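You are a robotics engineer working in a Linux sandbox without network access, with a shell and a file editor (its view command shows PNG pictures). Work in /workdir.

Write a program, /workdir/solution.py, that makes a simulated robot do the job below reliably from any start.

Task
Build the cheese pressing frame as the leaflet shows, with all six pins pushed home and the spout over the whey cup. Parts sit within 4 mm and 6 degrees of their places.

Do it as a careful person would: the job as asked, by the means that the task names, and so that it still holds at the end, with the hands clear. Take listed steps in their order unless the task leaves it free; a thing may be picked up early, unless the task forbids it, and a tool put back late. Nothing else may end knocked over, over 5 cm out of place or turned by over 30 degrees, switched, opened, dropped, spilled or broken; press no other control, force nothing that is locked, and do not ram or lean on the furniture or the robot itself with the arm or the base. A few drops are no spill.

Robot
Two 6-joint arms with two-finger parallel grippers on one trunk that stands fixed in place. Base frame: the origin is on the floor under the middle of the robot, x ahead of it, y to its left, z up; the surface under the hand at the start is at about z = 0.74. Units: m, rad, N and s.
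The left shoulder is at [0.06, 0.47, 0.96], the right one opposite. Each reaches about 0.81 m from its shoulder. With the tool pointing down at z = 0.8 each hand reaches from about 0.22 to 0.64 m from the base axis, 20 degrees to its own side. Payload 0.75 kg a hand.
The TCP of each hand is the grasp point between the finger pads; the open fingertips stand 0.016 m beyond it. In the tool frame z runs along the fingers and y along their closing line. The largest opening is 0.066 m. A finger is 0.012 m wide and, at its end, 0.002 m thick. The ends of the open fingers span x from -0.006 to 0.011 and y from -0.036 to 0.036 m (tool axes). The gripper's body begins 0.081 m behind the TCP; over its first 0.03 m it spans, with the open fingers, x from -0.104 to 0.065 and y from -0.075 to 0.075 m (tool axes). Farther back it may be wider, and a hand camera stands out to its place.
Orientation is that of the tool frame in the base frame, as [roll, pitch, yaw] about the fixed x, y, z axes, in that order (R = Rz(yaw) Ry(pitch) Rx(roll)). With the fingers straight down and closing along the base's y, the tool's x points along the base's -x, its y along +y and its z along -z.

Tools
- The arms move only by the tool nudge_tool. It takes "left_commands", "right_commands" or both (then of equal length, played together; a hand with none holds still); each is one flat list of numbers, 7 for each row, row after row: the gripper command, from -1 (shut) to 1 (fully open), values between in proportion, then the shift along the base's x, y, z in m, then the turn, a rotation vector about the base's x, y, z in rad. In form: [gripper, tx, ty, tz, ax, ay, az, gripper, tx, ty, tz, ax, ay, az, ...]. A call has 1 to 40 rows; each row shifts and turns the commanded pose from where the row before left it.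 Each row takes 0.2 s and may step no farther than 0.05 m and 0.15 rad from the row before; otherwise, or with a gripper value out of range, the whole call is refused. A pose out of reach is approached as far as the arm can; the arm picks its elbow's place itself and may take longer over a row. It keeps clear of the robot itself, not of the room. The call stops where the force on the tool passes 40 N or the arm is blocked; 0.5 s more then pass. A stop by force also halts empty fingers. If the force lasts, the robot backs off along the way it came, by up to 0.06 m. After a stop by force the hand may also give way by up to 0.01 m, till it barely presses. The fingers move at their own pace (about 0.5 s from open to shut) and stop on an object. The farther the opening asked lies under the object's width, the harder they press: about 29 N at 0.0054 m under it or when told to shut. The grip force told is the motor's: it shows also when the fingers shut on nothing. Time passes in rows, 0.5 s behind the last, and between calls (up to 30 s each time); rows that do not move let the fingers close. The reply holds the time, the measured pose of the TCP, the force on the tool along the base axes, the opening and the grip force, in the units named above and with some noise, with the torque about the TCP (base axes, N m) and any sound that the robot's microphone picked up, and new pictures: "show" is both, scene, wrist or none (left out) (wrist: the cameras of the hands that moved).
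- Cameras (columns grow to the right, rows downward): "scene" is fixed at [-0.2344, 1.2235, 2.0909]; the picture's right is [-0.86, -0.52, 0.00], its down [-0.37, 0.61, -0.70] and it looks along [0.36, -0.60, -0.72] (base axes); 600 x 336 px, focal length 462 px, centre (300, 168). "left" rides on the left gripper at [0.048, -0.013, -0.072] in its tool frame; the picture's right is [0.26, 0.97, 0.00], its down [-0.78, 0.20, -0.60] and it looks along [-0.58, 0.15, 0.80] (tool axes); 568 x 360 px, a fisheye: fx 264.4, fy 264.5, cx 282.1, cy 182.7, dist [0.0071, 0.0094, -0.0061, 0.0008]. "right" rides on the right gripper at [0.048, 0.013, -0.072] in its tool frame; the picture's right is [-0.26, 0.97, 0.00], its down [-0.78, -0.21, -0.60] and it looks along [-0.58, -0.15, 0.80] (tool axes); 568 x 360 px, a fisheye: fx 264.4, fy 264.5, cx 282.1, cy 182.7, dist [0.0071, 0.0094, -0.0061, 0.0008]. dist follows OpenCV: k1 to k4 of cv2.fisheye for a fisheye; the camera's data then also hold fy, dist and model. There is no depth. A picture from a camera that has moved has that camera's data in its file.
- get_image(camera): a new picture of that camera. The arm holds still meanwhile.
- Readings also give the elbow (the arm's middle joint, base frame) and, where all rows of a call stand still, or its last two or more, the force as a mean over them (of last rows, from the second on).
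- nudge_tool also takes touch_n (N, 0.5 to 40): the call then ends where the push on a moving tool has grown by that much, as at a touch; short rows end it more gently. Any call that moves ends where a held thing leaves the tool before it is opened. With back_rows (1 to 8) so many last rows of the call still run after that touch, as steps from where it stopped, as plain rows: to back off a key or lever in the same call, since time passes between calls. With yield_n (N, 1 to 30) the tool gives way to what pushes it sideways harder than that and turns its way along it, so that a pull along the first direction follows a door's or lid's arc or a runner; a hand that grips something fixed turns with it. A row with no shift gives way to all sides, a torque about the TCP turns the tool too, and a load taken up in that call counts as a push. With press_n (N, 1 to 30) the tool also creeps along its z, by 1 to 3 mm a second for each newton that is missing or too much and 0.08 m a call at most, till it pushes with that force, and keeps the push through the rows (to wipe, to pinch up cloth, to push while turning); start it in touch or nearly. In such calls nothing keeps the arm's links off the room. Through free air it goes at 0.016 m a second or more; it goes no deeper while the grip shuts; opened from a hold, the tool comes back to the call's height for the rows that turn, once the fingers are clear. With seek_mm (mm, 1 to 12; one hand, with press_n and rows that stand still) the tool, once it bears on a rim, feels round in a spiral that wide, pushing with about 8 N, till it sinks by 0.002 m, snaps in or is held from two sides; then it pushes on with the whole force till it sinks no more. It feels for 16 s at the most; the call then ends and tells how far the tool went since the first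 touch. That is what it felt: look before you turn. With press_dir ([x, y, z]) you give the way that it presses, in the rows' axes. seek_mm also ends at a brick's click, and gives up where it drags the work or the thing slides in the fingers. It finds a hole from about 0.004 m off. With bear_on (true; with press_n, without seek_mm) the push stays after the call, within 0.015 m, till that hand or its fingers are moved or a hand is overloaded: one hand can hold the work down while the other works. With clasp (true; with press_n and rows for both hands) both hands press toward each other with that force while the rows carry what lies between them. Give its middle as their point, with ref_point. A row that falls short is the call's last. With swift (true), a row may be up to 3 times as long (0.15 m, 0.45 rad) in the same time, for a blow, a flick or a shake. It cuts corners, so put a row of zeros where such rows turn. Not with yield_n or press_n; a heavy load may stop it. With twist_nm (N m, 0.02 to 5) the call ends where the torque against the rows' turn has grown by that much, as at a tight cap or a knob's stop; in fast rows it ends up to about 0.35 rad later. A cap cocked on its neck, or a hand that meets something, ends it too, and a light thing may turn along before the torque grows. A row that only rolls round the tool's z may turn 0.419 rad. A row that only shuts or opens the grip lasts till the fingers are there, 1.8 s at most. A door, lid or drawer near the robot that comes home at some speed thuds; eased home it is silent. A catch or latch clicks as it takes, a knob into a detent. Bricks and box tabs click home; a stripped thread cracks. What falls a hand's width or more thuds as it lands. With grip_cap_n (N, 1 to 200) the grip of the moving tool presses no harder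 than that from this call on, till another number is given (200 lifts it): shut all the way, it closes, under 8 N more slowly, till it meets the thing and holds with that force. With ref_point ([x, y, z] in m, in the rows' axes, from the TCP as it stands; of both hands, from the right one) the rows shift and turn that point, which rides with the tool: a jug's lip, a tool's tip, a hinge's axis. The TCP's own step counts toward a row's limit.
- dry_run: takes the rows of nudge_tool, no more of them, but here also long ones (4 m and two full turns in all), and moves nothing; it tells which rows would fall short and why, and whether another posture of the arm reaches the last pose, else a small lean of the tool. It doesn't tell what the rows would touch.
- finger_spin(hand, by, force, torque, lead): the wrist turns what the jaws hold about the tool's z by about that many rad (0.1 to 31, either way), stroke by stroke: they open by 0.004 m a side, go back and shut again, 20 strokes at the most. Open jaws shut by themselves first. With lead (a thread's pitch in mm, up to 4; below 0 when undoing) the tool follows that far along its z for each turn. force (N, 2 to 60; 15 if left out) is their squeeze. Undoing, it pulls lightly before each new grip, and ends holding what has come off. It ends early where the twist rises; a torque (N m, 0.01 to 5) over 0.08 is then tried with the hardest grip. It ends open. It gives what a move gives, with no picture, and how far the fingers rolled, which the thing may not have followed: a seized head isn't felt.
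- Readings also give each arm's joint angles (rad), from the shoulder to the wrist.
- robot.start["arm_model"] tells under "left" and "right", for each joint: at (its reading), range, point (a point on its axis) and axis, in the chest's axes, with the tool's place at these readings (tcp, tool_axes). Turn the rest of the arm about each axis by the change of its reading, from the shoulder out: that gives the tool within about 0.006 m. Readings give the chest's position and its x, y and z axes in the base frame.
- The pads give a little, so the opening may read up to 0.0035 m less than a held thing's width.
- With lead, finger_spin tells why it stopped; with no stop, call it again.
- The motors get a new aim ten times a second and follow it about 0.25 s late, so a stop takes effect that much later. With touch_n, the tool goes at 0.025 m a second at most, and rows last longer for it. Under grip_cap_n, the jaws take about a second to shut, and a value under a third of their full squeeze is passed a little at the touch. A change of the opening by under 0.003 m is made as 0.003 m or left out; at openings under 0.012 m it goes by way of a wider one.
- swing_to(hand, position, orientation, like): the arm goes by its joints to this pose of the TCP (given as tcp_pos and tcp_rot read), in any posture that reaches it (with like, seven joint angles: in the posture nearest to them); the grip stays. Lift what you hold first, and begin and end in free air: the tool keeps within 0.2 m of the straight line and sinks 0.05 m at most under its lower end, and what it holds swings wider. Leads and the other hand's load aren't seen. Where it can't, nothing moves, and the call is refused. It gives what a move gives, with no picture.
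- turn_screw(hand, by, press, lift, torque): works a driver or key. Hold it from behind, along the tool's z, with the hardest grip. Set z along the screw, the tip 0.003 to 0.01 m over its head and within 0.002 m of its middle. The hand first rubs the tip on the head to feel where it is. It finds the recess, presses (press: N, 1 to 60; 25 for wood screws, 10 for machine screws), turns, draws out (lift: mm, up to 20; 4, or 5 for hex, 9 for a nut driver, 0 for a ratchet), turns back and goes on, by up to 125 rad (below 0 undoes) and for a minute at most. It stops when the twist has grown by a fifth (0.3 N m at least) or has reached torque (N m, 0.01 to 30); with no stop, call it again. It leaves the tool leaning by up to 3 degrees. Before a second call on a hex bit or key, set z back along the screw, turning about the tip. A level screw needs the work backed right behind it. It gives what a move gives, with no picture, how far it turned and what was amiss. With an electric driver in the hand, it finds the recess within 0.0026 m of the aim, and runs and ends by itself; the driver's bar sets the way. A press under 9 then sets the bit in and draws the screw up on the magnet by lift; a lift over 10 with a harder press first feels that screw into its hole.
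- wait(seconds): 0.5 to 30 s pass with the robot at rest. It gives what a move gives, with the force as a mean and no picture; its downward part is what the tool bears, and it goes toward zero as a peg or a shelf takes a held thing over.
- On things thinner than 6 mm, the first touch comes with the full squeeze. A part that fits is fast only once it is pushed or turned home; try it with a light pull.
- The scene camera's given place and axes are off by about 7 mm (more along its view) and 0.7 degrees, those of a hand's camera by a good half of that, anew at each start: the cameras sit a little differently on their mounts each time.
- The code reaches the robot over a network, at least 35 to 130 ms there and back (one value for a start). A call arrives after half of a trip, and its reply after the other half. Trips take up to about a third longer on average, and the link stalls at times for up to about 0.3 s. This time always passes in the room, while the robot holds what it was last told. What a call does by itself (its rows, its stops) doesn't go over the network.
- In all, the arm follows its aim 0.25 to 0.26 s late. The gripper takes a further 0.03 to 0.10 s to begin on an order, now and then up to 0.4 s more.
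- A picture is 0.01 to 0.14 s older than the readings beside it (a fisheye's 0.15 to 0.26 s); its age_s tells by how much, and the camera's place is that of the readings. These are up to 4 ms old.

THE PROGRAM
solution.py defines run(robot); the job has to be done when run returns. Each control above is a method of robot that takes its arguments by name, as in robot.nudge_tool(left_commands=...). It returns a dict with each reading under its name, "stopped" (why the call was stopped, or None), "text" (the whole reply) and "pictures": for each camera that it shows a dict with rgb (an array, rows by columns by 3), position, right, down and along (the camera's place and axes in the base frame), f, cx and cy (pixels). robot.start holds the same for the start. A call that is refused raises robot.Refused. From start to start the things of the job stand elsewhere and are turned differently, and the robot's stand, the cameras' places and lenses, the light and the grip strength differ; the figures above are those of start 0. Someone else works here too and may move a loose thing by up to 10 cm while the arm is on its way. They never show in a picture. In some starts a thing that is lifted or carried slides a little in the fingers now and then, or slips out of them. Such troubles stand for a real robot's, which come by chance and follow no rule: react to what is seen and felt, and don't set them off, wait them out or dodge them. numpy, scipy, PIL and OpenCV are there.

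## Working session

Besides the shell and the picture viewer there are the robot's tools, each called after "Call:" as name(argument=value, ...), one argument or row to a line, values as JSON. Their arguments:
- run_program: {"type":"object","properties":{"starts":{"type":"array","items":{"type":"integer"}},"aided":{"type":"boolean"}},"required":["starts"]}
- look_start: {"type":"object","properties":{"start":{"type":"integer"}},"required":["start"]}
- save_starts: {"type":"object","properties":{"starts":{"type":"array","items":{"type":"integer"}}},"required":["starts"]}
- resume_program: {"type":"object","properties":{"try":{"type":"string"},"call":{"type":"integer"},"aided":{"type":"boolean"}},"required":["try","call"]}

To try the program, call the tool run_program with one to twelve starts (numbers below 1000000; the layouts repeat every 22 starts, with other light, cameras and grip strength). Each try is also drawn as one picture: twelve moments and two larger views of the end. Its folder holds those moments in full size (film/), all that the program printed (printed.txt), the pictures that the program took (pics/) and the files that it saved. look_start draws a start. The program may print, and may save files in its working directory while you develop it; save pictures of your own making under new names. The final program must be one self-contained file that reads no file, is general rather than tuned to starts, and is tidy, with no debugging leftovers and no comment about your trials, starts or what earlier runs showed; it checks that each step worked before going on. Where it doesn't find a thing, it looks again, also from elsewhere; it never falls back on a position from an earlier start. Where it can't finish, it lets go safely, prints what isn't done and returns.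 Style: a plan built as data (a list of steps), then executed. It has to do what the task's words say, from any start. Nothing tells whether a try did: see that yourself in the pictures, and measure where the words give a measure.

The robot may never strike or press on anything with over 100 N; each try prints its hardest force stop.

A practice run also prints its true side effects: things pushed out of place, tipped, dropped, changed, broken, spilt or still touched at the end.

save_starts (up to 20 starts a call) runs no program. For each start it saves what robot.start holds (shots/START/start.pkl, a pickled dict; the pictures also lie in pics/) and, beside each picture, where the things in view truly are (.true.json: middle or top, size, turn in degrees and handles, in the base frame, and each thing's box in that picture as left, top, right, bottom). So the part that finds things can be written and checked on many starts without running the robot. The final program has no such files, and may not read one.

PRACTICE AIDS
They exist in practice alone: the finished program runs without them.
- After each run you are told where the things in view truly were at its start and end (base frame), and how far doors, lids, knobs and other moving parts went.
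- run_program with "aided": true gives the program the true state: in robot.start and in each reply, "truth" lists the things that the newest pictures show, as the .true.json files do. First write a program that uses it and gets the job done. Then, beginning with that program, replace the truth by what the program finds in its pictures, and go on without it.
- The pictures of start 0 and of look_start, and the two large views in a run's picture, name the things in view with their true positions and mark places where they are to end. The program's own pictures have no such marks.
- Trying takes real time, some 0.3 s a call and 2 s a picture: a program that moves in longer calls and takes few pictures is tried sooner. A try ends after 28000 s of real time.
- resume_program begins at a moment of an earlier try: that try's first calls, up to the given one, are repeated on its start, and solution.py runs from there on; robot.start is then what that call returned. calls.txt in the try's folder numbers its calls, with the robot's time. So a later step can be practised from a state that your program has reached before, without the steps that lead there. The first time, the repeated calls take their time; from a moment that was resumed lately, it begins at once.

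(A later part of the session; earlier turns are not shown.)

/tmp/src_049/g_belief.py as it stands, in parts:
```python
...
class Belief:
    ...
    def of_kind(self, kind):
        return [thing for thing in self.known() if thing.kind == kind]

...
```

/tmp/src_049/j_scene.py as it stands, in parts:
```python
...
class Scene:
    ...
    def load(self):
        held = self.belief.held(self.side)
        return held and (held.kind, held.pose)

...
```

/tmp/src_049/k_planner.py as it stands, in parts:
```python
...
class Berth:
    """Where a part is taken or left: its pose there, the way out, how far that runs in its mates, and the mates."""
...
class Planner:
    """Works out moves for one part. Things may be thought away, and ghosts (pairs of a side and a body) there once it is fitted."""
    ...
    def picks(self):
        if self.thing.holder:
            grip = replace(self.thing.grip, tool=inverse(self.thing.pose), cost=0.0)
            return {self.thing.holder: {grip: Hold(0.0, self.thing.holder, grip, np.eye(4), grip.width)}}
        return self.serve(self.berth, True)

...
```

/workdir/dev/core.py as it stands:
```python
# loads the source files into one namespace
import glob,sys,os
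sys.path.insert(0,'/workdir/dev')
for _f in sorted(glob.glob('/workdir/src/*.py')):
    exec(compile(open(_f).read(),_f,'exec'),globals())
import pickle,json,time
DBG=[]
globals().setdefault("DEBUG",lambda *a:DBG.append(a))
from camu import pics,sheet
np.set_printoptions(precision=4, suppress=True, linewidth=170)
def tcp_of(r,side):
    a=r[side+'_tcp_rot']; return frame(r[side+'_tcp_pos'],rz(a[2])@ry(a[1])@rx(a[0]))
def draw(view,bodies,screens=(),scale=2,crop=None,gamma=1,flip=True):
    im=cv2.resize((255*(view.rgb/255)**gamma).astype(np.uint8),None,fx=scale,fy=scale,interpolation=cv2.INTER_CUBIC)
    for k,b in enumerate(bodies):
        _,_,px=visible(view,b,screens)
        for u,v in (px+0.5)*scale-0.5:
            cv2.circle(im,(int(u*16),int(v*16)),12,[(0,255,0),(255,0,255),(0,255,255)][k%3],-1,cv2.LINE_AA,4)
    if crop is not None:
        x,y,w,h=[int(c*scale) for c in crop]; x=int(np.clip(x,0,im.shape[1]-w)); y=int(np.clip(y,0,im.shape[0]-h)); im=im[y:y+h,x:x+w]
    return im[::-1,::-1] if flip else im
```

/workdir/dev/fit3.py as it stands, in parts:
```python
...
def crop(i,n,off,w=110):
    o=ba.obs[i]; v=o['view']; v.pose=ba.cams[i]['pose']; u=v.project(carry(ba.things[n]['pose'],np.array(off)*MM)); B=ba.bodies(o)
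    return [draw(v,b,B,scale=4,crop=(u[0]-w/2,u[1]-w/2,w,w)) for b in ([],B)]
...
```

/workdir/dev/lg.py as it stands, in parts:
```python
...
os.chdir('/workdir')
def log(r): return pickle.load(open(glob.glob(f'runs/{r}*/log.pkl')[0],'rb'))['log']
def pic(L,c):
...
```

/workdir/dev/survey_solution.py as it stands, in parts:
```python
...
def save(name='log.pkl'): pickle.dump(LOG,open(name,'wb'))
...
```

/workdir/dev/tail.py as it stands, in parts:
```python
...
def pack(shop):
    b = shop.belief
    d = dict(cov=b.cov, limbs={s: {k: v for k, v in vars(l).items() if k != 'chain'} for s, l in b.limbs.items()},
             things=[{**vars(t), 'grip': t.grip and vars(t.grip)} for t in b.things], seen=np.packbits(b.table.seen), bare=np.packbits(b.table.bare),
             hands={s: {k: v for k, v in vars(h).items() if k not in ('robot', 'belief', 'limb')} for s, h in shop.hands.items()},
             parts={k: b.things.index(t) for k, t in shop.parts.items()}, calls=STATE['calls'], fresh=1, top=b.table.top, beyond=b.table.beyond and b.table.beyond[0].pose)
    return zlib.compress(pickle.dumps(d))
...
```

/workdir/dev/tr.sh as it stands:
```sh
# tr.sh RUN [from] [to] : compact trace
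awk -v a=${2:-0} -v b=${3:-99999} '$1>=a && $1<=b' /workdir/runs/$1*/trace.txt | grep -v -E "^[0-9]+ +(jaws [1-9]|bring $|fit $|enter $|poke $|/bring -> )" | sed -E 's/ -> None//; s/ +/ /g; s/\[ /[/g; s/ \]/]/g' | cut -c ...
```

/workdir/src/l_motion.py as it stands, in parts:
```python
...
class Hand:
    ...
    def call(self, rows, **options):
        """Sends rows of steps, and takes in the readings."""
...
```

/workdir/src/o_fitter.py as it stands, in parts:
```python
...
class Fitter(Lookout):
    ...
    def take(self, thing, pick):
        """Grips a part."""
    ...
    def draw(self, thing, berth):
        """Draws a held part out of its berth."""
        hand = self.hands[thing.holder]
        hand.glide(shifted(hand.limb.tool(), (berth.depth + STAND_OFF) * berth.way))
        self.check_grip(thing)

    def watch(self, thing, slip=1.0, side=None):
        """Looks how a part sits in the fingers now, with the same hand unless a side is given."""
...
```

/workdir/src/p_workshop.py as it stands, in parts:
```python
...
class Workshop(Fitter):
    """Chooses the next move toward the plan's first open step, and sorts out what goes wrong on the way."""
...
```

View /workdir/runs/051_start60/film.png

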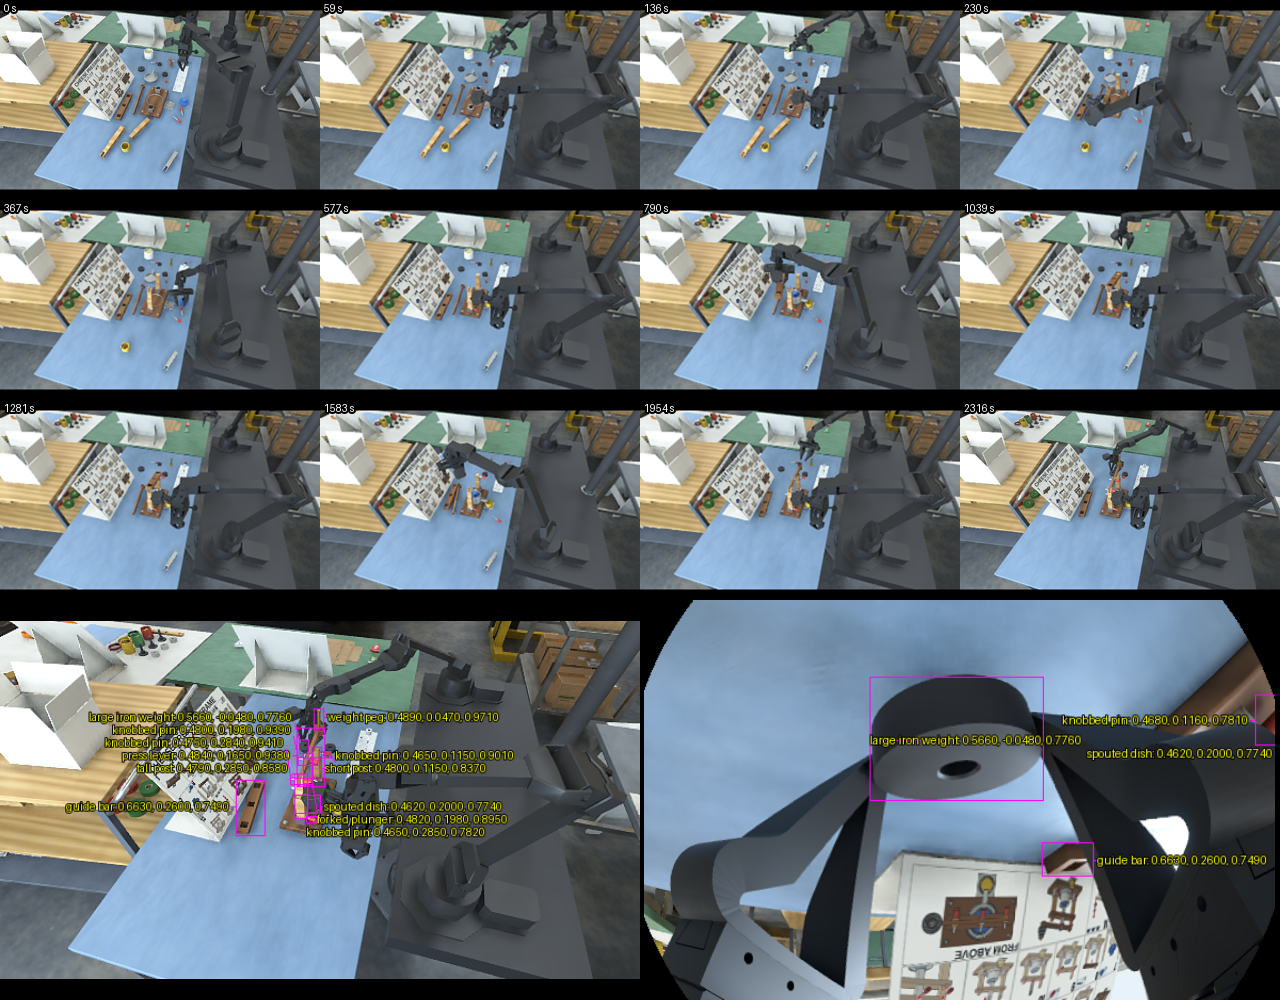

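```bash
cd /workdir; sed -i "s#def log(r): return pickle.load(open(glob.glob(f'runs/{r}\*/log.pkl')\[0\],'rb'))\['log'\]#def log(r): return pickle.load(open(glob.glob(f'runs/{r}*/log.pkl')[0],'rb'))['log']#" dev/lg.py; python dev/lg.py 051_start60 360 369 388 399 420 423 425 429 447 s=0.9 c=3
```

```text
(no output)
```

View /workdir/v/a.png

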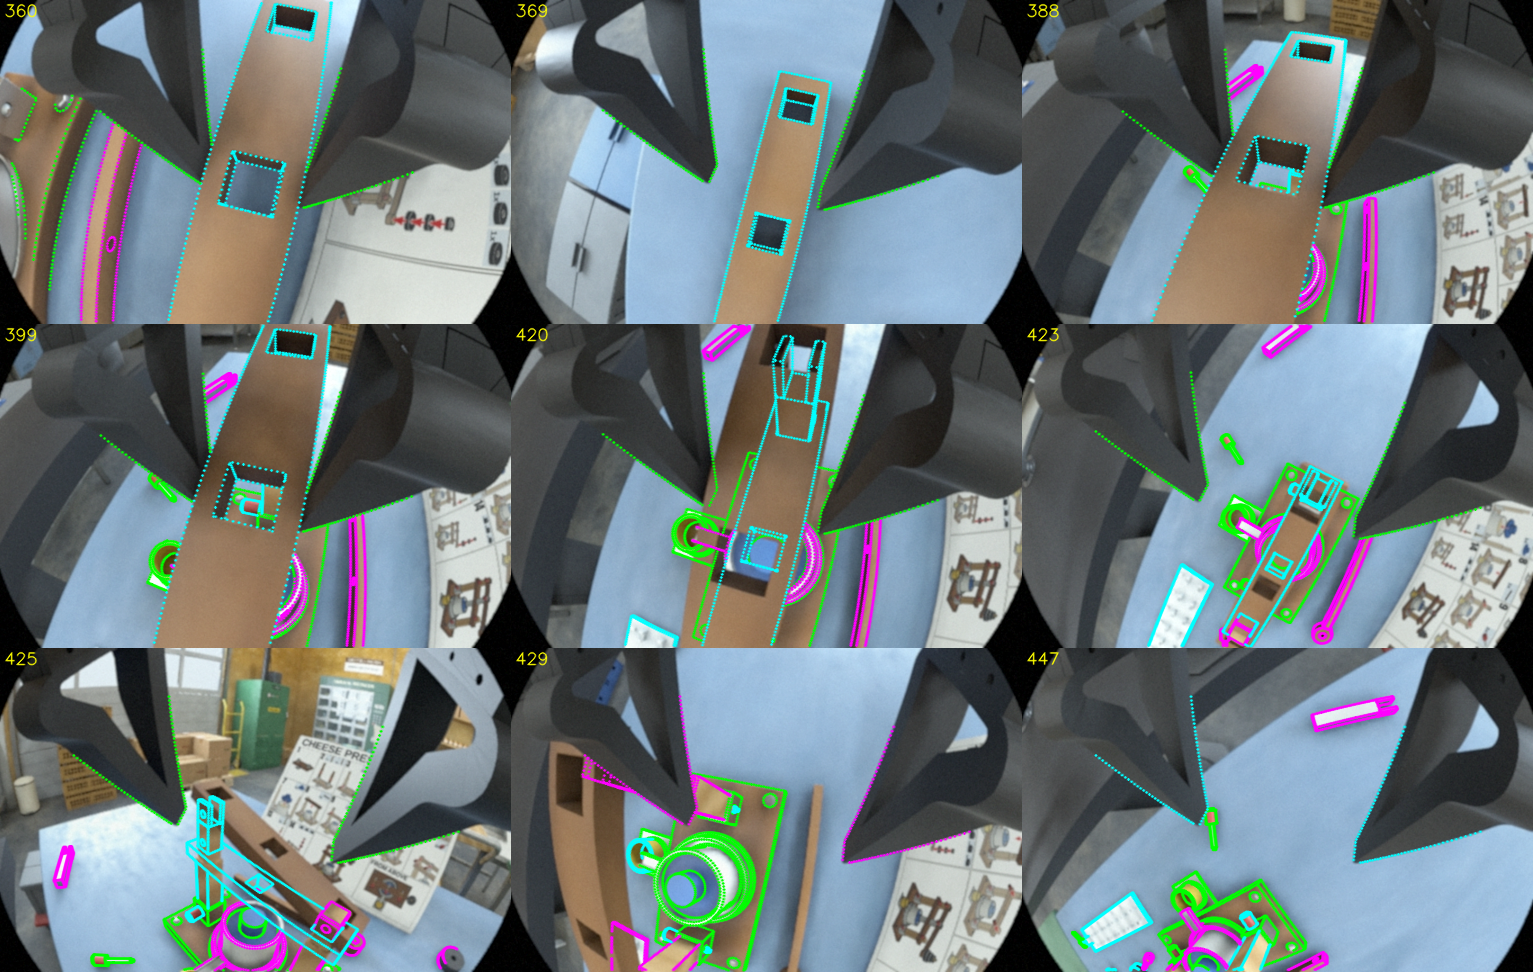

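```bash
cd /workdir; bash dev/tr.sh 051_start60 1038 1064 | cut -c1-150; python - <<'E'
import pickle,numpy as np
L=pickle.load(open(f'runs/051_start60/log.pkl','rb'))['log']; s='right'
for e in L:
    if e['kind']=='nudge_tool' and 1052<=e['call']<=1076 and s+'_commands' in e['kw']:
        c=np.reshape(e['kw'][s+'_commands'],(-1,7))
        print(e['call'],np.round(e['r'][s+'_tcp_pos'],3),np.round(e['r'][s+'_tcp_rot'],2),np.round(e['r'][s+'_joint angles'],2),e['r'][s+'_wrist_force'],len(c),np.round(c[:6,1:].sum(0),3))
E
```

```text
1038 push 1.5N err[0.8 -1.3 -1.7 -0. 0.1 -0.3]
1038 slide -1.0m -> -2.7m 
1041 glide err[-0.3 -0.8 7.6 0.4 -0.4 -0.2]
1042 look r 9 -pin dtool [-0.7 0.3 0.6]
1042 review -> True off[-0.3 -1.5 -0.] rot[1.9 -1. -0.] h0.1
1042 ==== STEP large weight call 1042
1042 next_move large weight -> move large weight 1.8 
1042 take large weight right c1.1+0.7 w54 gap66 z[0 68 -73] x[0 -73 -68] at[0 -6 20]
1044 travel_to err[-0.9 2.2 0.5 -0.3 -0.2 0.3]
1046 look r 1 dtool [0.3 -0.5 0.3]
1048 glide err[-0.3 1.7 -0. 0.3 -0.1 0.4]
1049 look r 1 dtool [0.2 -0.1 -0.4]
1050 glide err[-0.8 0.2 0. -0.1 0.3 -0.4]
1051 steer err[-0.3 0. -0.2 -0.1 0.2 -0.3]
1052 steer err[0.3 0.1 -0.1 -0.1 0.2 -0.3]
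1053 jaws 0.0m 53.1
1054 glide err[-3.1 -1.1 -4.5 -0. 0.4 0.2]
1055 look r 1 held:True dtool [0. 0. -0.1] dheld [-0.1 -0.1 -0.1 0.1 -0.3 -0.1]
1056 travel_to !! Setback('the right arm was stopped: stopped in row 5 (right hand): the force on the tool passed its limit at 40 N (the readings are 
1056 /bring !! Setback('the right arm was stopped: stopped in row 5 (right hand): the force on the tool passed its limit at 40 N (the readings are fro
1056 /fit !! Setback('the right arm was stopped: stopped in row 5 (right hand): the force on the tool passed its limit at 40 N (the readings are from 
1056 SETBACK the right arm was stopped: stopped in row 5 (right hand): the force on the tool passed its limit at 40 N (the readings are from after the
1057 jaws 0.0m 53.1
1057 ==== STEP large weight call 1057
1057 next_move large weight -> move large weight 0.0 
1058 travel_to !! Setback('the right arm was stopped: stopped in row 4 (right hand): the force on the tool passed its limit at 40 N (the readings are 
1058 /bring !! Setback('the right arm was stopped: stopped in row 4 (right hand): the force on the tool passed its limit at 40 N (the readings are fro
1058 /fit !! Setback('the right arm was stopped: stopped in row 4 (right hand): the force on the tool passed its limit at 40 N (the readings are from 
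1058 SETBACK the right arm was stopped: stopped in row 4 (right hand): the force on the tool passed its limit at 40 N (the readings are from after the
1059 jaws 0.0m 53.1
1059 ==== STEP large weight call 1059
1059 next_move large weight -> move large weight 0.0 
1060 travel_to !! Setback('the right arm was stopped: stopped in row 5 (right hand): the force on the tool passed its limit at 40 N (the readings are 
1060 /bring !! Setback('the right arm was stopped: stopped in row 5 (right hand): the force on the tool passed its limit at 40 N (the readings are fro
1060 /fit !! Setback('the right arm was stopped: stopped in row 5 (right hand): the force on the tool passed its limit at 40 N (the readings are from 
1060 SETBACK the right arm was stopped: stopped in row 5 (right hand): the force on the tool passed its limit at 40 N (the readings are from after the
1061 jaws 0.0m 53.1
1061 ==== STEP large weight call 1061
1061 next_move large weight -> move large weight 0.0 
1062 travel_to !! Setback('the right arm was stopped: stopped in row 4 (right hand): the force on the tool passed its limit at 40 N (the readings are 
1062 /bring !! Setback('the right arm was stopped: stopped in row 4 (right hand): the force on the tool passed its limit at 40 N (the readings are fro
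1062 /fit !! Setback('the right arm was stopped: stopped in row 4 (right hand): the force on the tool passed its limit at 40 N (the readings are from 
1062 SETBACK the right arm was stopped: stopped in row 4 (right hand): the force on the tool passed its limit at 40 N (the readings are from after the
1063 jaws 0.0m 53.1
1063 ==== STEP large weight call 1063
1063 next_move large weight -> move large weight 0.0 
1064 travel_to !! Setback('the right arm was stopped: stopped in row 5 (right hand): the force on the tool passed its limit at 40 N (the readings are 
1064 /bring !! Setback('the right arm was stopped: stopped in row 5 (right hand): the force on the tool passed its limit at 40 N (the readings are fro
1064 /fit !! Setback('the right arm was stopped: stopped in row 5 (right hand): the force on the tool passed its limit at 40 N (the readings are from 
1064 SETBACK the right arm was stopped: stopped in row 5 (right hand): the force on the tool passed its limit at 40 N (the readings are from after the
1052 [ 0.677 -0.106  0.759] [-3.12  0.75 -2.5 ] [ 0.52  1.2   0.    0.74  0.13  0.46 -0.21] [-12.8, -7.6, 3.1] 3 [ 0.003  0.002 -0.003  0.     0.     0.   ]
1053 [ 0.677 -0.105  0.759] [-3.12  0.75 -2.5 ] [ 0.52  1.2   0.    0.74  0.14  0.46 -0.21] [0.1, 0.6, 1.6] 3 [0. 0. 0. 0. 0. 0.]
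1054 [ 0.674 -0.106  0.779] [-3.12  0.74 -2.5 ] [ 0.52  1.14  0.    0.78  0.14  0.48 -0.22] [12.7, 7.5, -7.7] 7 [ 0.003  0.     0.048  0.015 -0.025 -0.002]
1056 [ 0.643 -0.075  0.775] [-3.14  0.68 -2.44] [ 0.57  1.14  0.    0.78  0.14  0.56 -0.23] [4.9, 2.7, -2.7] 15 [-0.048  0.072  0.143  0.047 -0.071  0.166]
1057 [ 0.649 -0.084  0.775] [-3.13  0.68 -2.45] [ 0.56  1.14  0.    0.78  0.14  0.56 -0.23] [-2.4, -3.3, -1.3] 3 [0. 0. 0. 0. 0. 0.]
1058 [ 0.64  -0.08   0.771] [ 3.14  0.64 -2.44] [ 0.57  1.14  0.    0.78  0.16  0.6  -0.24] [-2.2, -0.8, -1.2] 15 [-0.028  0.038  0.156  0.061 -0.082  0.104]
1059 [ 0.641 -0.083  0.771] [ 3.14  0.64 -2.44] [ 0.56  1.14  0.    0.78  0.16  0.6  -0.24] [-2.0, -1.0, -1.1] 3 [0. 0. 0. 0. 0. 0.]
1060 [ 0.623 -0.068  0.769] [ 3.12  0.6  -2.41] [ 0.59  1.13  0.    0.77  0.16  0.65 -0.25] [-0.6, -0.5, -1.2] 15 [-0.033  0.046  0.143  0.058 -0.073  0.108]
1061 [ 0.624 -0.07   0.769] [ 3.12  0.6  -2.41] [ 0.59  1.13  0.    0.77  0.16  0.65 -0.25] [-4.2, -2.1, -1.2] 3 [0. 0. 0. 0. 0. 0.]
1062 [ 0.613 -0.063  0.767] [ 3.12  0.57 -2.39] [ 0.6   1.13  0.    0.77  0.17  0.68 -0.26] [0.6, -1.3, -2.1] 13 [-0.031  0.044  0.162  0.074 -0.09   0.118]
1063 [ 0.615 -0.065  0.767] [ 3.12  0.57 -2.39] [ 0.6   1.13  0.    0.77  0.16  0.68 -0.26] [-8.2, -5.3, -0.3] 3 [0. 0. 0. 0. 0. 0.]
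1064 [ 0.603 -0.059  0.764] [ 3.11  0.54 -2.37] [ 0.61  1.13  0.    0.78  0.17  0.71 -0.26] [4.2, 2.8, -2.8] 15 [-0.022  0.036  0.148  0.081 -0.1    0.091]
1065 [ 0.604 -0.06   0.763] [ 3.11  0.54 -2.37] [ 0.61  1.13  0.    0.78  0.17  0.71 -0.26] [3.1, 0.9, -1.3] 3 [0. 0. 0. 0. 0. 0.]
1066 [ 0.603 -0.06   0.776] [ 3.1   0.52 -2.37] [ 0.61  1.12  0.    0.74  0.17  0.78 -0.26] [0.8, -0.1, -1.2] 17 [ 0.011  0.01   0.159  0.092 -0.124  0.015]
1067 [ 0.603 -0.06   0.776] [ 3.1   0.52 -2.37] [ 0.61  1.12  0.    0.74  0.17  0.78 -0.26] [-2.6, -1.9, -0.4] 3 [0. 0. 0. 0. 0. 0.]
1068 [ 0.589 -0.052  0.772] [ 3.1   0.49 -2.34] [ 0.63  1.12  0.    0.75  0.18  0.8  -0.28] [-6.4, -4.3, 0.0] 15 [-0.024  0.037  0.15   0.096 -0.117  0.091]
1069 [ 0.59  -0.054  0.772] [ 3.1   0.49 -2.34] [ 0.63  1.12  0.    0.75  0.18  0.8  -0.28] [-5.3, -4.6, -0.3] 3 [0. 0. 0. 0. 0. 0.]
1070 [ 0.582 -0.045  0.777] [ 3.09  0.48 -2.32] [ 0.64  1.12  0.    0.73  0.18  0.83 -0.28] [-1.7, -2.0, -1.5] 13 [-0.019  0.037  0.162  0.117 -0.137  0.085]
1071 [ 0.583 -0.046  0.776] [ 3.09  0.48 -2.33] [ 0.64  1.12  0.    0.73  0.18  0.83 -0.28] [-2.7, -1.9, -0.2] 3 [0. 0. 0. 0. 0. 0.]
1072 [ 0.573 -0.043  0.772] [ 3.08  0.46 -2.31] [ 0.65  1.12  0.    0.75  0.19  0.85 -0.29] [-6.3, -4.1, -0.7] 14 [-0.019  0.032  0.148  0.106 -0.123  0.077]
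1073 [ 0.575 -0.045  0.772] [ 3.08  0.46 -2.31] [ 0.65  1.12  0.    0.75  0.19  0.85 -0.29] [-5.2, -4.4, -0.3] 3 [0. 0. 0. 0. 0. 0.]
1074 [ 0.566 -0.041  0.775] [ 3.07  0.43 -2.29] [ 0.66  1.12  0.    0.74  0.19  0.89 -0.3 ] [2.8, 1.1, -2.0] 13 [-0.012  0.022  0.168  0.113 -0.124  0.071]
1075 [ 0.566 -0.041  0.774] [ 3.07  0.43 -2.29] [ 0.66  1.12  0.    0.74  0.19  0.89 -0.3 ] [2.2, 1.5, -0.6] 3 [0. 0. 0. 0. 0. 0.]
1076 [ 0.564 -0.047  0.788] [ 3.06  0.37 -2.32] [ 0.66  1.11  0.    0.68  0.16  1.   -0.25] [-3.6, -2.6, -1.3] 34 [ 0.001 -0.     0.077  0.018 -0.01  -0.043]
```

```bash
cd /workdir; ls runs/051_start60/film; python - <<'E'
from PIL import Image
import glob
f=sorted(glob.glob('/workdir/runs/051_start60/film/*'))
im=Image.open([x for x in f if 'scene' in x or True][-1]); print(im.size)
ims=[Image.open(x) for x in f]; print([i.size for i in ims][-4:])
im=ims[11] if len(ims)>11 else im
w,h=im.size; im.crop((int(w*.35),0,int(w*.8),int(h*.6))).resize((1080,806),Image.LANCZOS).save('/workdir/v/b.png')
E
```

```text
00_0s.png
01_59s.png
02_136s.png
03_230s.png
04_367s.png
05_577s.png
06_790s.png
07_1039s.png
08_1281s.png
09_1583s.png
10_1954s.png
11_2316s.png
(640, 400)
[(640, 400), (640, 400), (640, 400), (640, 400)]
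```

View /workdir/v/b.png

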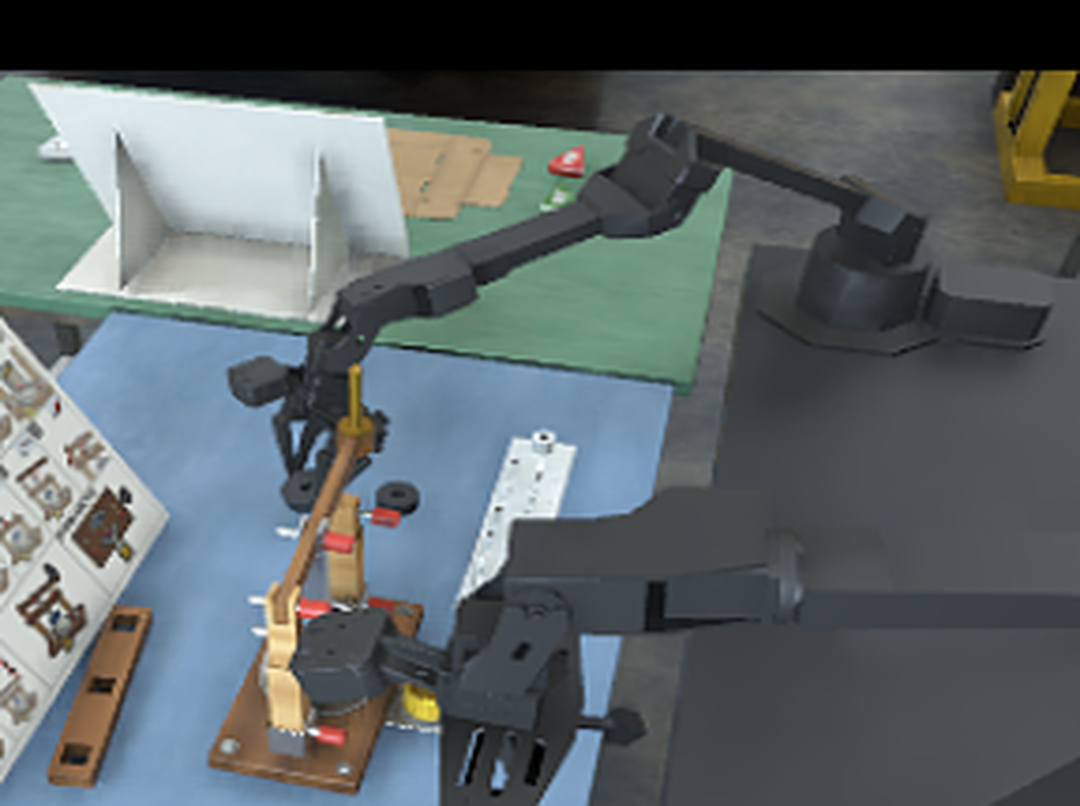

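```bash
cd /workdir; python - <<'E'
import pickle,numpy as np
np.set_printoptions(precision=3,suppress=True,linewidth=200)
L=pickle.load(open(f'runs/051_start60/log.pkl','rb'))['log']; s='right'
for e in L:
    if e['kind']=='nudge_tool' and e['call'] in (1054,1055,1056,1066,1076):
        print(e['call'],e['r']['clock'], [l for l in e['r'].get('text','').split('\n') if not l.startswith('left') and not l.startswith('chest')])
        print(np.reshape(e['kw'][s+'_commands'],(-1,7))[:8,1:])
    if e['kind']=='get_image' and e['call']==1055: print(e['r']['clock'], e['r']['right_wrist_force'],e['r']['right_moment'])
E
tail -5 runs/051_start60/calls.txt | cut -c1-250; grep -c . runs/051_start60/calls.txt
```

```text
1054 2285.6 ['']
[[ 0.004  0.001  0.023  0.015 -0.025 -0.002]
 [-0.    -0.     0.005  0.    -0.     0.   ]
 [-0.    -0.     0.005  0.    -0.     0.   ]
 [-0.    -0.     0.005  0.    -0.     0.   ]
 [-0.    -0.     0.005  0.    -0.     0.   ]
 [-0.    -0.     0.005  0.    -0.     0.   ]
 [ 0.     0.     0.     0.     0.     0.   ]]
1072 2309.4 s nudge_tool
1073 2310.6 s nudge_tool
1074 2312.2 s nudge_tool
1075 2313.4 s nudge_tool
1076 2315.5 s nudge_tool
1076Traceback (most recent call last):
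  File "<stdin>", line 8, in <module>
KeyError: 'clock'
```

```bash
cd /workdir; python - <<'E'
import pickle,numpy as np,glob
np.set_printoptions(precision=2,suppress=True,linewidth=200)
R=[]
for f in glob.glob('runs/04[469]*/log.pkl')+glob.glob('runs/05*/log.pkl'):
    L=pickle.load(open(f,'rb'))['log']; prev={}
    for e in L:
        if e['kind']=='nudge_tool':
            s='left' if 'left_commands' in e['kw'] else 'right'
            q=np.delete(e['r'][s+'_joint angles'],2); F=np.array(e['r'][s+'_wrist_force'])
            if s in prev: R.append((np.linalg.norm(F),f[5:16],e['call'],s,q,np.sign(np.round(q-prev[s],3)),F))
            prev[s]=q
R.sort(key=lambda r:-r[0])
for r in R[:14]: print(f'{r[0]:.1f}',*r[1:])
import collections
B=collections.defaultdict(list)
for r in R: B[round(r[4][2]/0.15)].append(r[0])
for k in sorted(B): print(f'{k*0.15:.2f}',len(B[k]),np.percentile(B[k],[50,90,100]))
E
```

```text
26.9 044_start68 856 left [ 0.81  0.27  1.66 -0.55  1.01  1.07] [-1.  1. -1.  1.  1. -1.] [-24.1   9.8   7. ]
20.4 050_start50 326 right [ 1.02  1.03  0.77 -0.26  0.63  0.46] [-1. -1.  1. -1. -1.  1.] [10.  16.4 -6.9]
18.7 051_start60 416 left [0.45 0.47 1.5  0.33 1.04 1.94] [ 0.  1.  0. -1.  1.  1.] [-1.4  0.  18.6]
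18.3 044_start68 621 left [ 0.58  0.1   2.06 -0.48  0.59  0.98] [ 0.  0. -1.  0.  0. -1.] [-18.2   1.9   1.1]
18.3 051_start60 409 left [0.46 0.41 1.42 0.32 1.14 1.96] [ 1. -1.  1.  1. -1. -1.] [ 1.  -1.6 18.2]
17.8 044_start68 107 left [0.01 0.61 1.8  1.22 1.17 0.85] [ 0.  0. -1.  0.  0.  0.] [-5.8  2.7 16.6]
17.7 044_start68 287 left [ 0.79  0.54  1.86 -0.29  0.71 -1.54] [ 1.  1. -1. -1.  1.  1.] [-9.   9.  12.3]
17.7 044_start68 206 right [ 1.01  1.07  0.89 -0.34  0.55  1.49] [-1.  1. -1.  1.  1. -1.] [-10.2 -13.5   5.1]
17.6 051_start60 414 left [0.45 0.47 1.5  0.33 1.03 1.93] [ 0.  1.  1.  1. -1. -1.] [ 1.   0.  17.6]
17.5 044_start68 169 right [ 1.07  0.99  1.04 -0.49  0.5   1.7 ] [ 0.  1. -1. -1.  0.  1.] [-12.7 -11.7   3. ]
17.5 044_start68 723 right [0.77 0.75 0.76 0.37 1.09 2.7 ] [-1. -1.  1.  1. -1. -1.] [12.3 12.3  1.5]
17.4 044_start68 937 left [ 0.84  0.61  0.83 -0.12  1.28  0.09] [ 1. -1.  1. -1. -1.  1.] [ 11.1 -13.3   1.2]
17.3 044_start68 168 right [ 1.07  0.99  1.05 -0.49  0.5   1.69] [ 0.  0. -1. -1.  0.  1.] [-12.1 -11.9   3.2]
17.1 044_start68 932 left [ 1.02  1.01  0.95 -0.34  0.75  0.76] [ 0. -1.  1.  1.  1. -1.] [  7.6 -13.5  -7.3]
0.15 7 [2.24 2.97 3.86]
0.30 29 [ 4.22  9.44 10.92]
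0.45 1 [4. 4. 4.]
0.60 10 [ 8.68 15.43 15.85]
0.75 188 [ 9.92 14.37 20.41]
0.90 531 [ 9.7  13.62 17.67]
1.05 706 [ 8.66 12.4  17.53]
1.20 482 [ 7.84 11.29 15.83]
1.35 382 [ 6.47  9.89 18.3 ]
1.50 480 [ 6.42  9.51 18.65]
1.65 341 [ 5.69  8.82 26.94]
1.80 385 [ 5.56  8.33 17.79]
1.95 208 [ 5.04  7.21 11.92]
2.10 424 [ 4.93  6.38 18.33]
2.25 71 [ 3.82  6.61 13.16]
2.40 37 [ 4.93  6.48 11.08]
2.55 8 [5.07 5.33 5.51]
```

```bash
cd /workdir; python - <<'E'
import pickle,numpy as np,re
np.set_printoptions(precision=3,suppress=True,linewidth=200)
L=pickle.load(open(f'runs/051_start60/log.pkl','rb'))['log']; s='right'
for e in L:
    if e['kind']=='nudge_tool' and e['call'] in (1056,1058,1066,1076):
        print(e['call'],e['r']['clock'], e['r']['stopped'][:60], e['r']['right_moment'], e['r']['right_elbow'])
        print(np.reshape(e['kw'][s+'_commands'],(-1,7))[:9,1:].T)
        if e['call']==1056: print(e['r']['text'][-900:])
E
sed -n '1053,1060p' runs/051_start60/calls.txt
```

```text
1056 2287.4 stopped in row 5 (right hand): the force on the tool passed  [-0.05, 0.15, 0.03] [0.3099, -0.3089, 1.032]
[[-0.002 -0.005 -0.007 -0.009 -0.011 -0.014 -0.015 -0.016 -0.017]
 [ 0.011  0.01   0.012  0.013  0.013  0.013  0.012  0.011  0.009]
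 [ 0.02   0.018  0.022  0.025  0.028  0.029  0.03   0.029  0.027]
 [ 0.012  0.005  0.006  0.007  0.008  0.008  0.009  0.008  0.008]
 [-0.018 -0.008 -0.01  -0.011 -0.012 -0.013 -0.013 -0.013 -0.013]
 [ 0.02   0.021  0.026  0.03   0.034  0.036  0.037  0.037  0.036]]
t_wrist_force: [-0.5, -0.5, -0.1]
left_moment: [0.0, 0.01, 0.01]
left_finger_gap: 0.0656
left_grip_force: 0.0
left_joint angles: [-0.15, -0.454, 0.0, 2.128, 0.035, 1.457, -0.113]
left_elbow: [-0.0172, 0.4579, 1.256]
right_tcp_pos: [0.6434, -0.0752, 0.7753]
right_tcp_rot: [-3.135, 0.679, -2.436]
right_wrist_force: [4.9, 2.7, -2.7]
right_moment: [-0.05, 0.15, 0.03]
right_finger_gap: 0.0531
right_grip_force: 23.8
right_joint angles: [0.572, 1.138, 0.0, 0.777, 0.145, 0.557, -0.229]
right_elbow: [0.3099, -0.3089, 1.032]
right joints allow a turn about the tool's z of: [3.316, -2.793]
chest position: [-0.0001, 0.0, 0.9599]
chest axes: [[1.0, 0.0001, -0.0001], [-0.0001, 1.0, 0.0], [0.0001, 0.0, 1.0]]
stops so far: 2, the hardest at 40 N
stopped in row 5 (right hand): the force on the tool passed its limit at 40 N (the readings are from after the stop); the commanded pose is now the measured one
1058 2290.1 stopped in row 4 (right hand): the force on the tool passed  [-0.08, 0.16, 0.0] [0.311, -0.3112, 1.0319]
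[[ 0.009 -0.004 -0.006 -0.007 -0.009 -0.011 -0.012 -0.013 -0.013]
 [ 0.003  0.006  0.007  0.007  0.007  0.007  0.007  0.006  0.005]
 [ 0.047  0.016  0.02   0.023  0.025  0.026  0.026  0.026  0.025]
 [ 0.031  0.004  0.005  0.006  0.007  0.007  0.008  0.008  0.007]
 [-0.047 -0.005 -0.006 -0.007 -0.008 -0.009 -0.009 -0.009 -0.009]
 [ 0.     0.015  0.018  0.021  0.024  0.026  0.027  0.027  0.027]]
1066 2301.3 stopped in row 6 (right hand): the force on the tool passed  [-0.06, 0.17, 0.01] [0.303, -0.2999, 1.036]
[[ 0.005  0.005  0.001  0.001 -0.    -0.001 -0.003 -0.004 -0.006]
 [ 0.003  0.003  0.001  0.001  0.001 -0.    -0.001 -0.002 -0.003]
 [ 0.025  0.025  0.021  0.026  0.029  0.032  0.034  0.034  0.033]
 [ 0.02   0.02   0.01   0.012  0.014  0.015  0.016  0.016  0.015]
 [-0.027 -0.027 -0.014 -0.016 -0.019 -0.021 -0.022 -0.023 -0.022]
 [ 0.     0.     0.003  0.003  0.004  0.004  0.005  0.005  0.005]]
1076 2315.5 stopped in row 7 (right hand): the force on the tool passed  [-0.15, 0.1, 0.02] [0.294, -0.2901, 1.0402]
[[ 0.005  0.005 -0.001 -0.001  0.    -0.006 -0.003 -0.003 -0.004]
 [ 0.003  0.003 -0.001 -0.001  0.    -0.005 -0.005 -0.005 -0.006]
 [ 0.025  0.025  0.021  0.015  0.    -0.008 -0.003 -0.004 -0.004]
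 [ 0.018  0.018  0.    -0.     0.    -0.018 -0.012 -0.014 -0.017]
 [-0.023 -0.023 -0.    -0.     0.     0.036  0.028  0.03   0.031]
 [-0.001 -0.001 -0.    -0.     0.    -0.04  -0.05  -0.058 -0.066]]
1053 2283.6 s nudge_tool
1054 2285.6 s nudge_tool
1055 2285.7 s get_image
1056 2287.4 s nudge_tool
1057 2288.6 s nudge_tool
1058 2290.1 s nudge_tool
1059 2291.2 s nudge_tool
1060 2292.8 s nudge_tool
```

```bash
cd /workdir; cat dev/build.py; ls dev/x*.py; cat > dev/x60.py <<'E'
def work(self):
    b = self.belief; w = b.of_kind('large weight')[0]; hand = self.hands['right']
    CK[STATE['calls']] = pack(self)
    pick = min((h for h in Planner(b, w).picks['right'].values()), key=lambda h: h.cost + h.grip.cost)
    self.take(w, pick); self.draw(w, Berth(w.pose)); self.watch(w); CK[STATE['calls']] = pack(self); print('held at', STATE['calls'])
    def rep(r): print(np.round(r['right_joint angles'], 3), r['right_tcp_pos'], r['right_wrist_force'], (r['stopped'] or '')[:40])
    for k in range(14):
        r = hand.call([np.array([0, 0, 0.008, 0, 0, 0])] * 1 + [np.zeros(6)]); rep(r)
        if r['stopped']: break
    raise Until
Workshop.work = work
E
sed -i "s/np.round(r\['right_joint angles'\], 3)/r['right_joint angles']/" dev/x60.py; python dev/build.py extra=dev/x60.py
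```

```text
# usage: build.py final | build.py [until=NAME] [resume=RUN:CALL]
import sys,glob,pickle,base64,os
os.chdir('/workdir')
src=''.join(open(f).read() for f in sorted(glob.glob('src/*.py')))
o=dict(a.split('=') for a in sys.argv[1:] if '=' in a)
if 'final' not in sys.argv:
    blob=start=None
    if 'resume' in o:
        r,c=o['resume'].split(':'); d=pickle.load(open(glob.glob(f'runs/{r}*/log.pkl')[0],'rb')); blob=base64.b64encode(d['ck'][int(c)]).decode()
        start={k:(v if not hasattr(v,'tolist') else v.tolist()) for k,v in d['log'][0]['start'].items() if k.startswith(('left_','right_','chest'))}
    src+=f"\nRESUME={blob!r}\nSTART={start!r}\nUNTIL={o.get('until')!r}\nKEEP_LOOKS={o.get('keep','1')=='1'}\n"+open('dev/tail.py').read()
    if 'extra' in o: src+=open(o['extra']).read()
open('solution.py','w').write(src); compile(src,'solution.py','exec')
dev/x1.py
dev/x2.py
dev/x3.py
dev/x4.py
dev/x5.py
dev/x6.py
```

```bash
cd /workdir; wc -l src/*.py; cat dev/x60.py
```

```text
   130 src/a_geom.py
   160 src/b_shape.py
    40 src/c_hand.py
   234 src/d_view.py
   163 src/e_parts.py
    62 src/f_arm.py
   255 src/g_belief.py
   308 src/h_finder.py
   115 src/i_grips.py
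   175 src/j_scene.py
   299 src/k_planner.py
   242 src/l_motion.py
    86 src/m_plan.py
   146 src/n_lookout.py
   320 src/o_fitter.py
   209 src/p_workshop.py
  2944 total
def work(self):
    b = self.belief; w = b.of_kind('large weight')[0]; hand = self.hands['right']
    CK[STATE['calls']] = pack(self)
    pick = min((h for h in Planner(b, w).picks['right'].values()), key=lambda h: h.cost + h.grip.cost)
    self.take(w, pick); self.draw(w, Berth(w.pose)); self.watch(w); CK[STATE['calls']] = pack(self); print('held at', STATE['calls'])
    def rep(r): print(r['right_joint angles'], r['right_tcp_pos'], r['right_wrist_force'], (r['stopped'] or '')[:40])
    for k in range(14):
        r = hand.call([np.array([0, 0, 0.008, 0, 0, 0])] * 1 + [np.zeros(6)]); rep(r)
        if r['stopped']: break
    raise Until
Workshop.work = work
```

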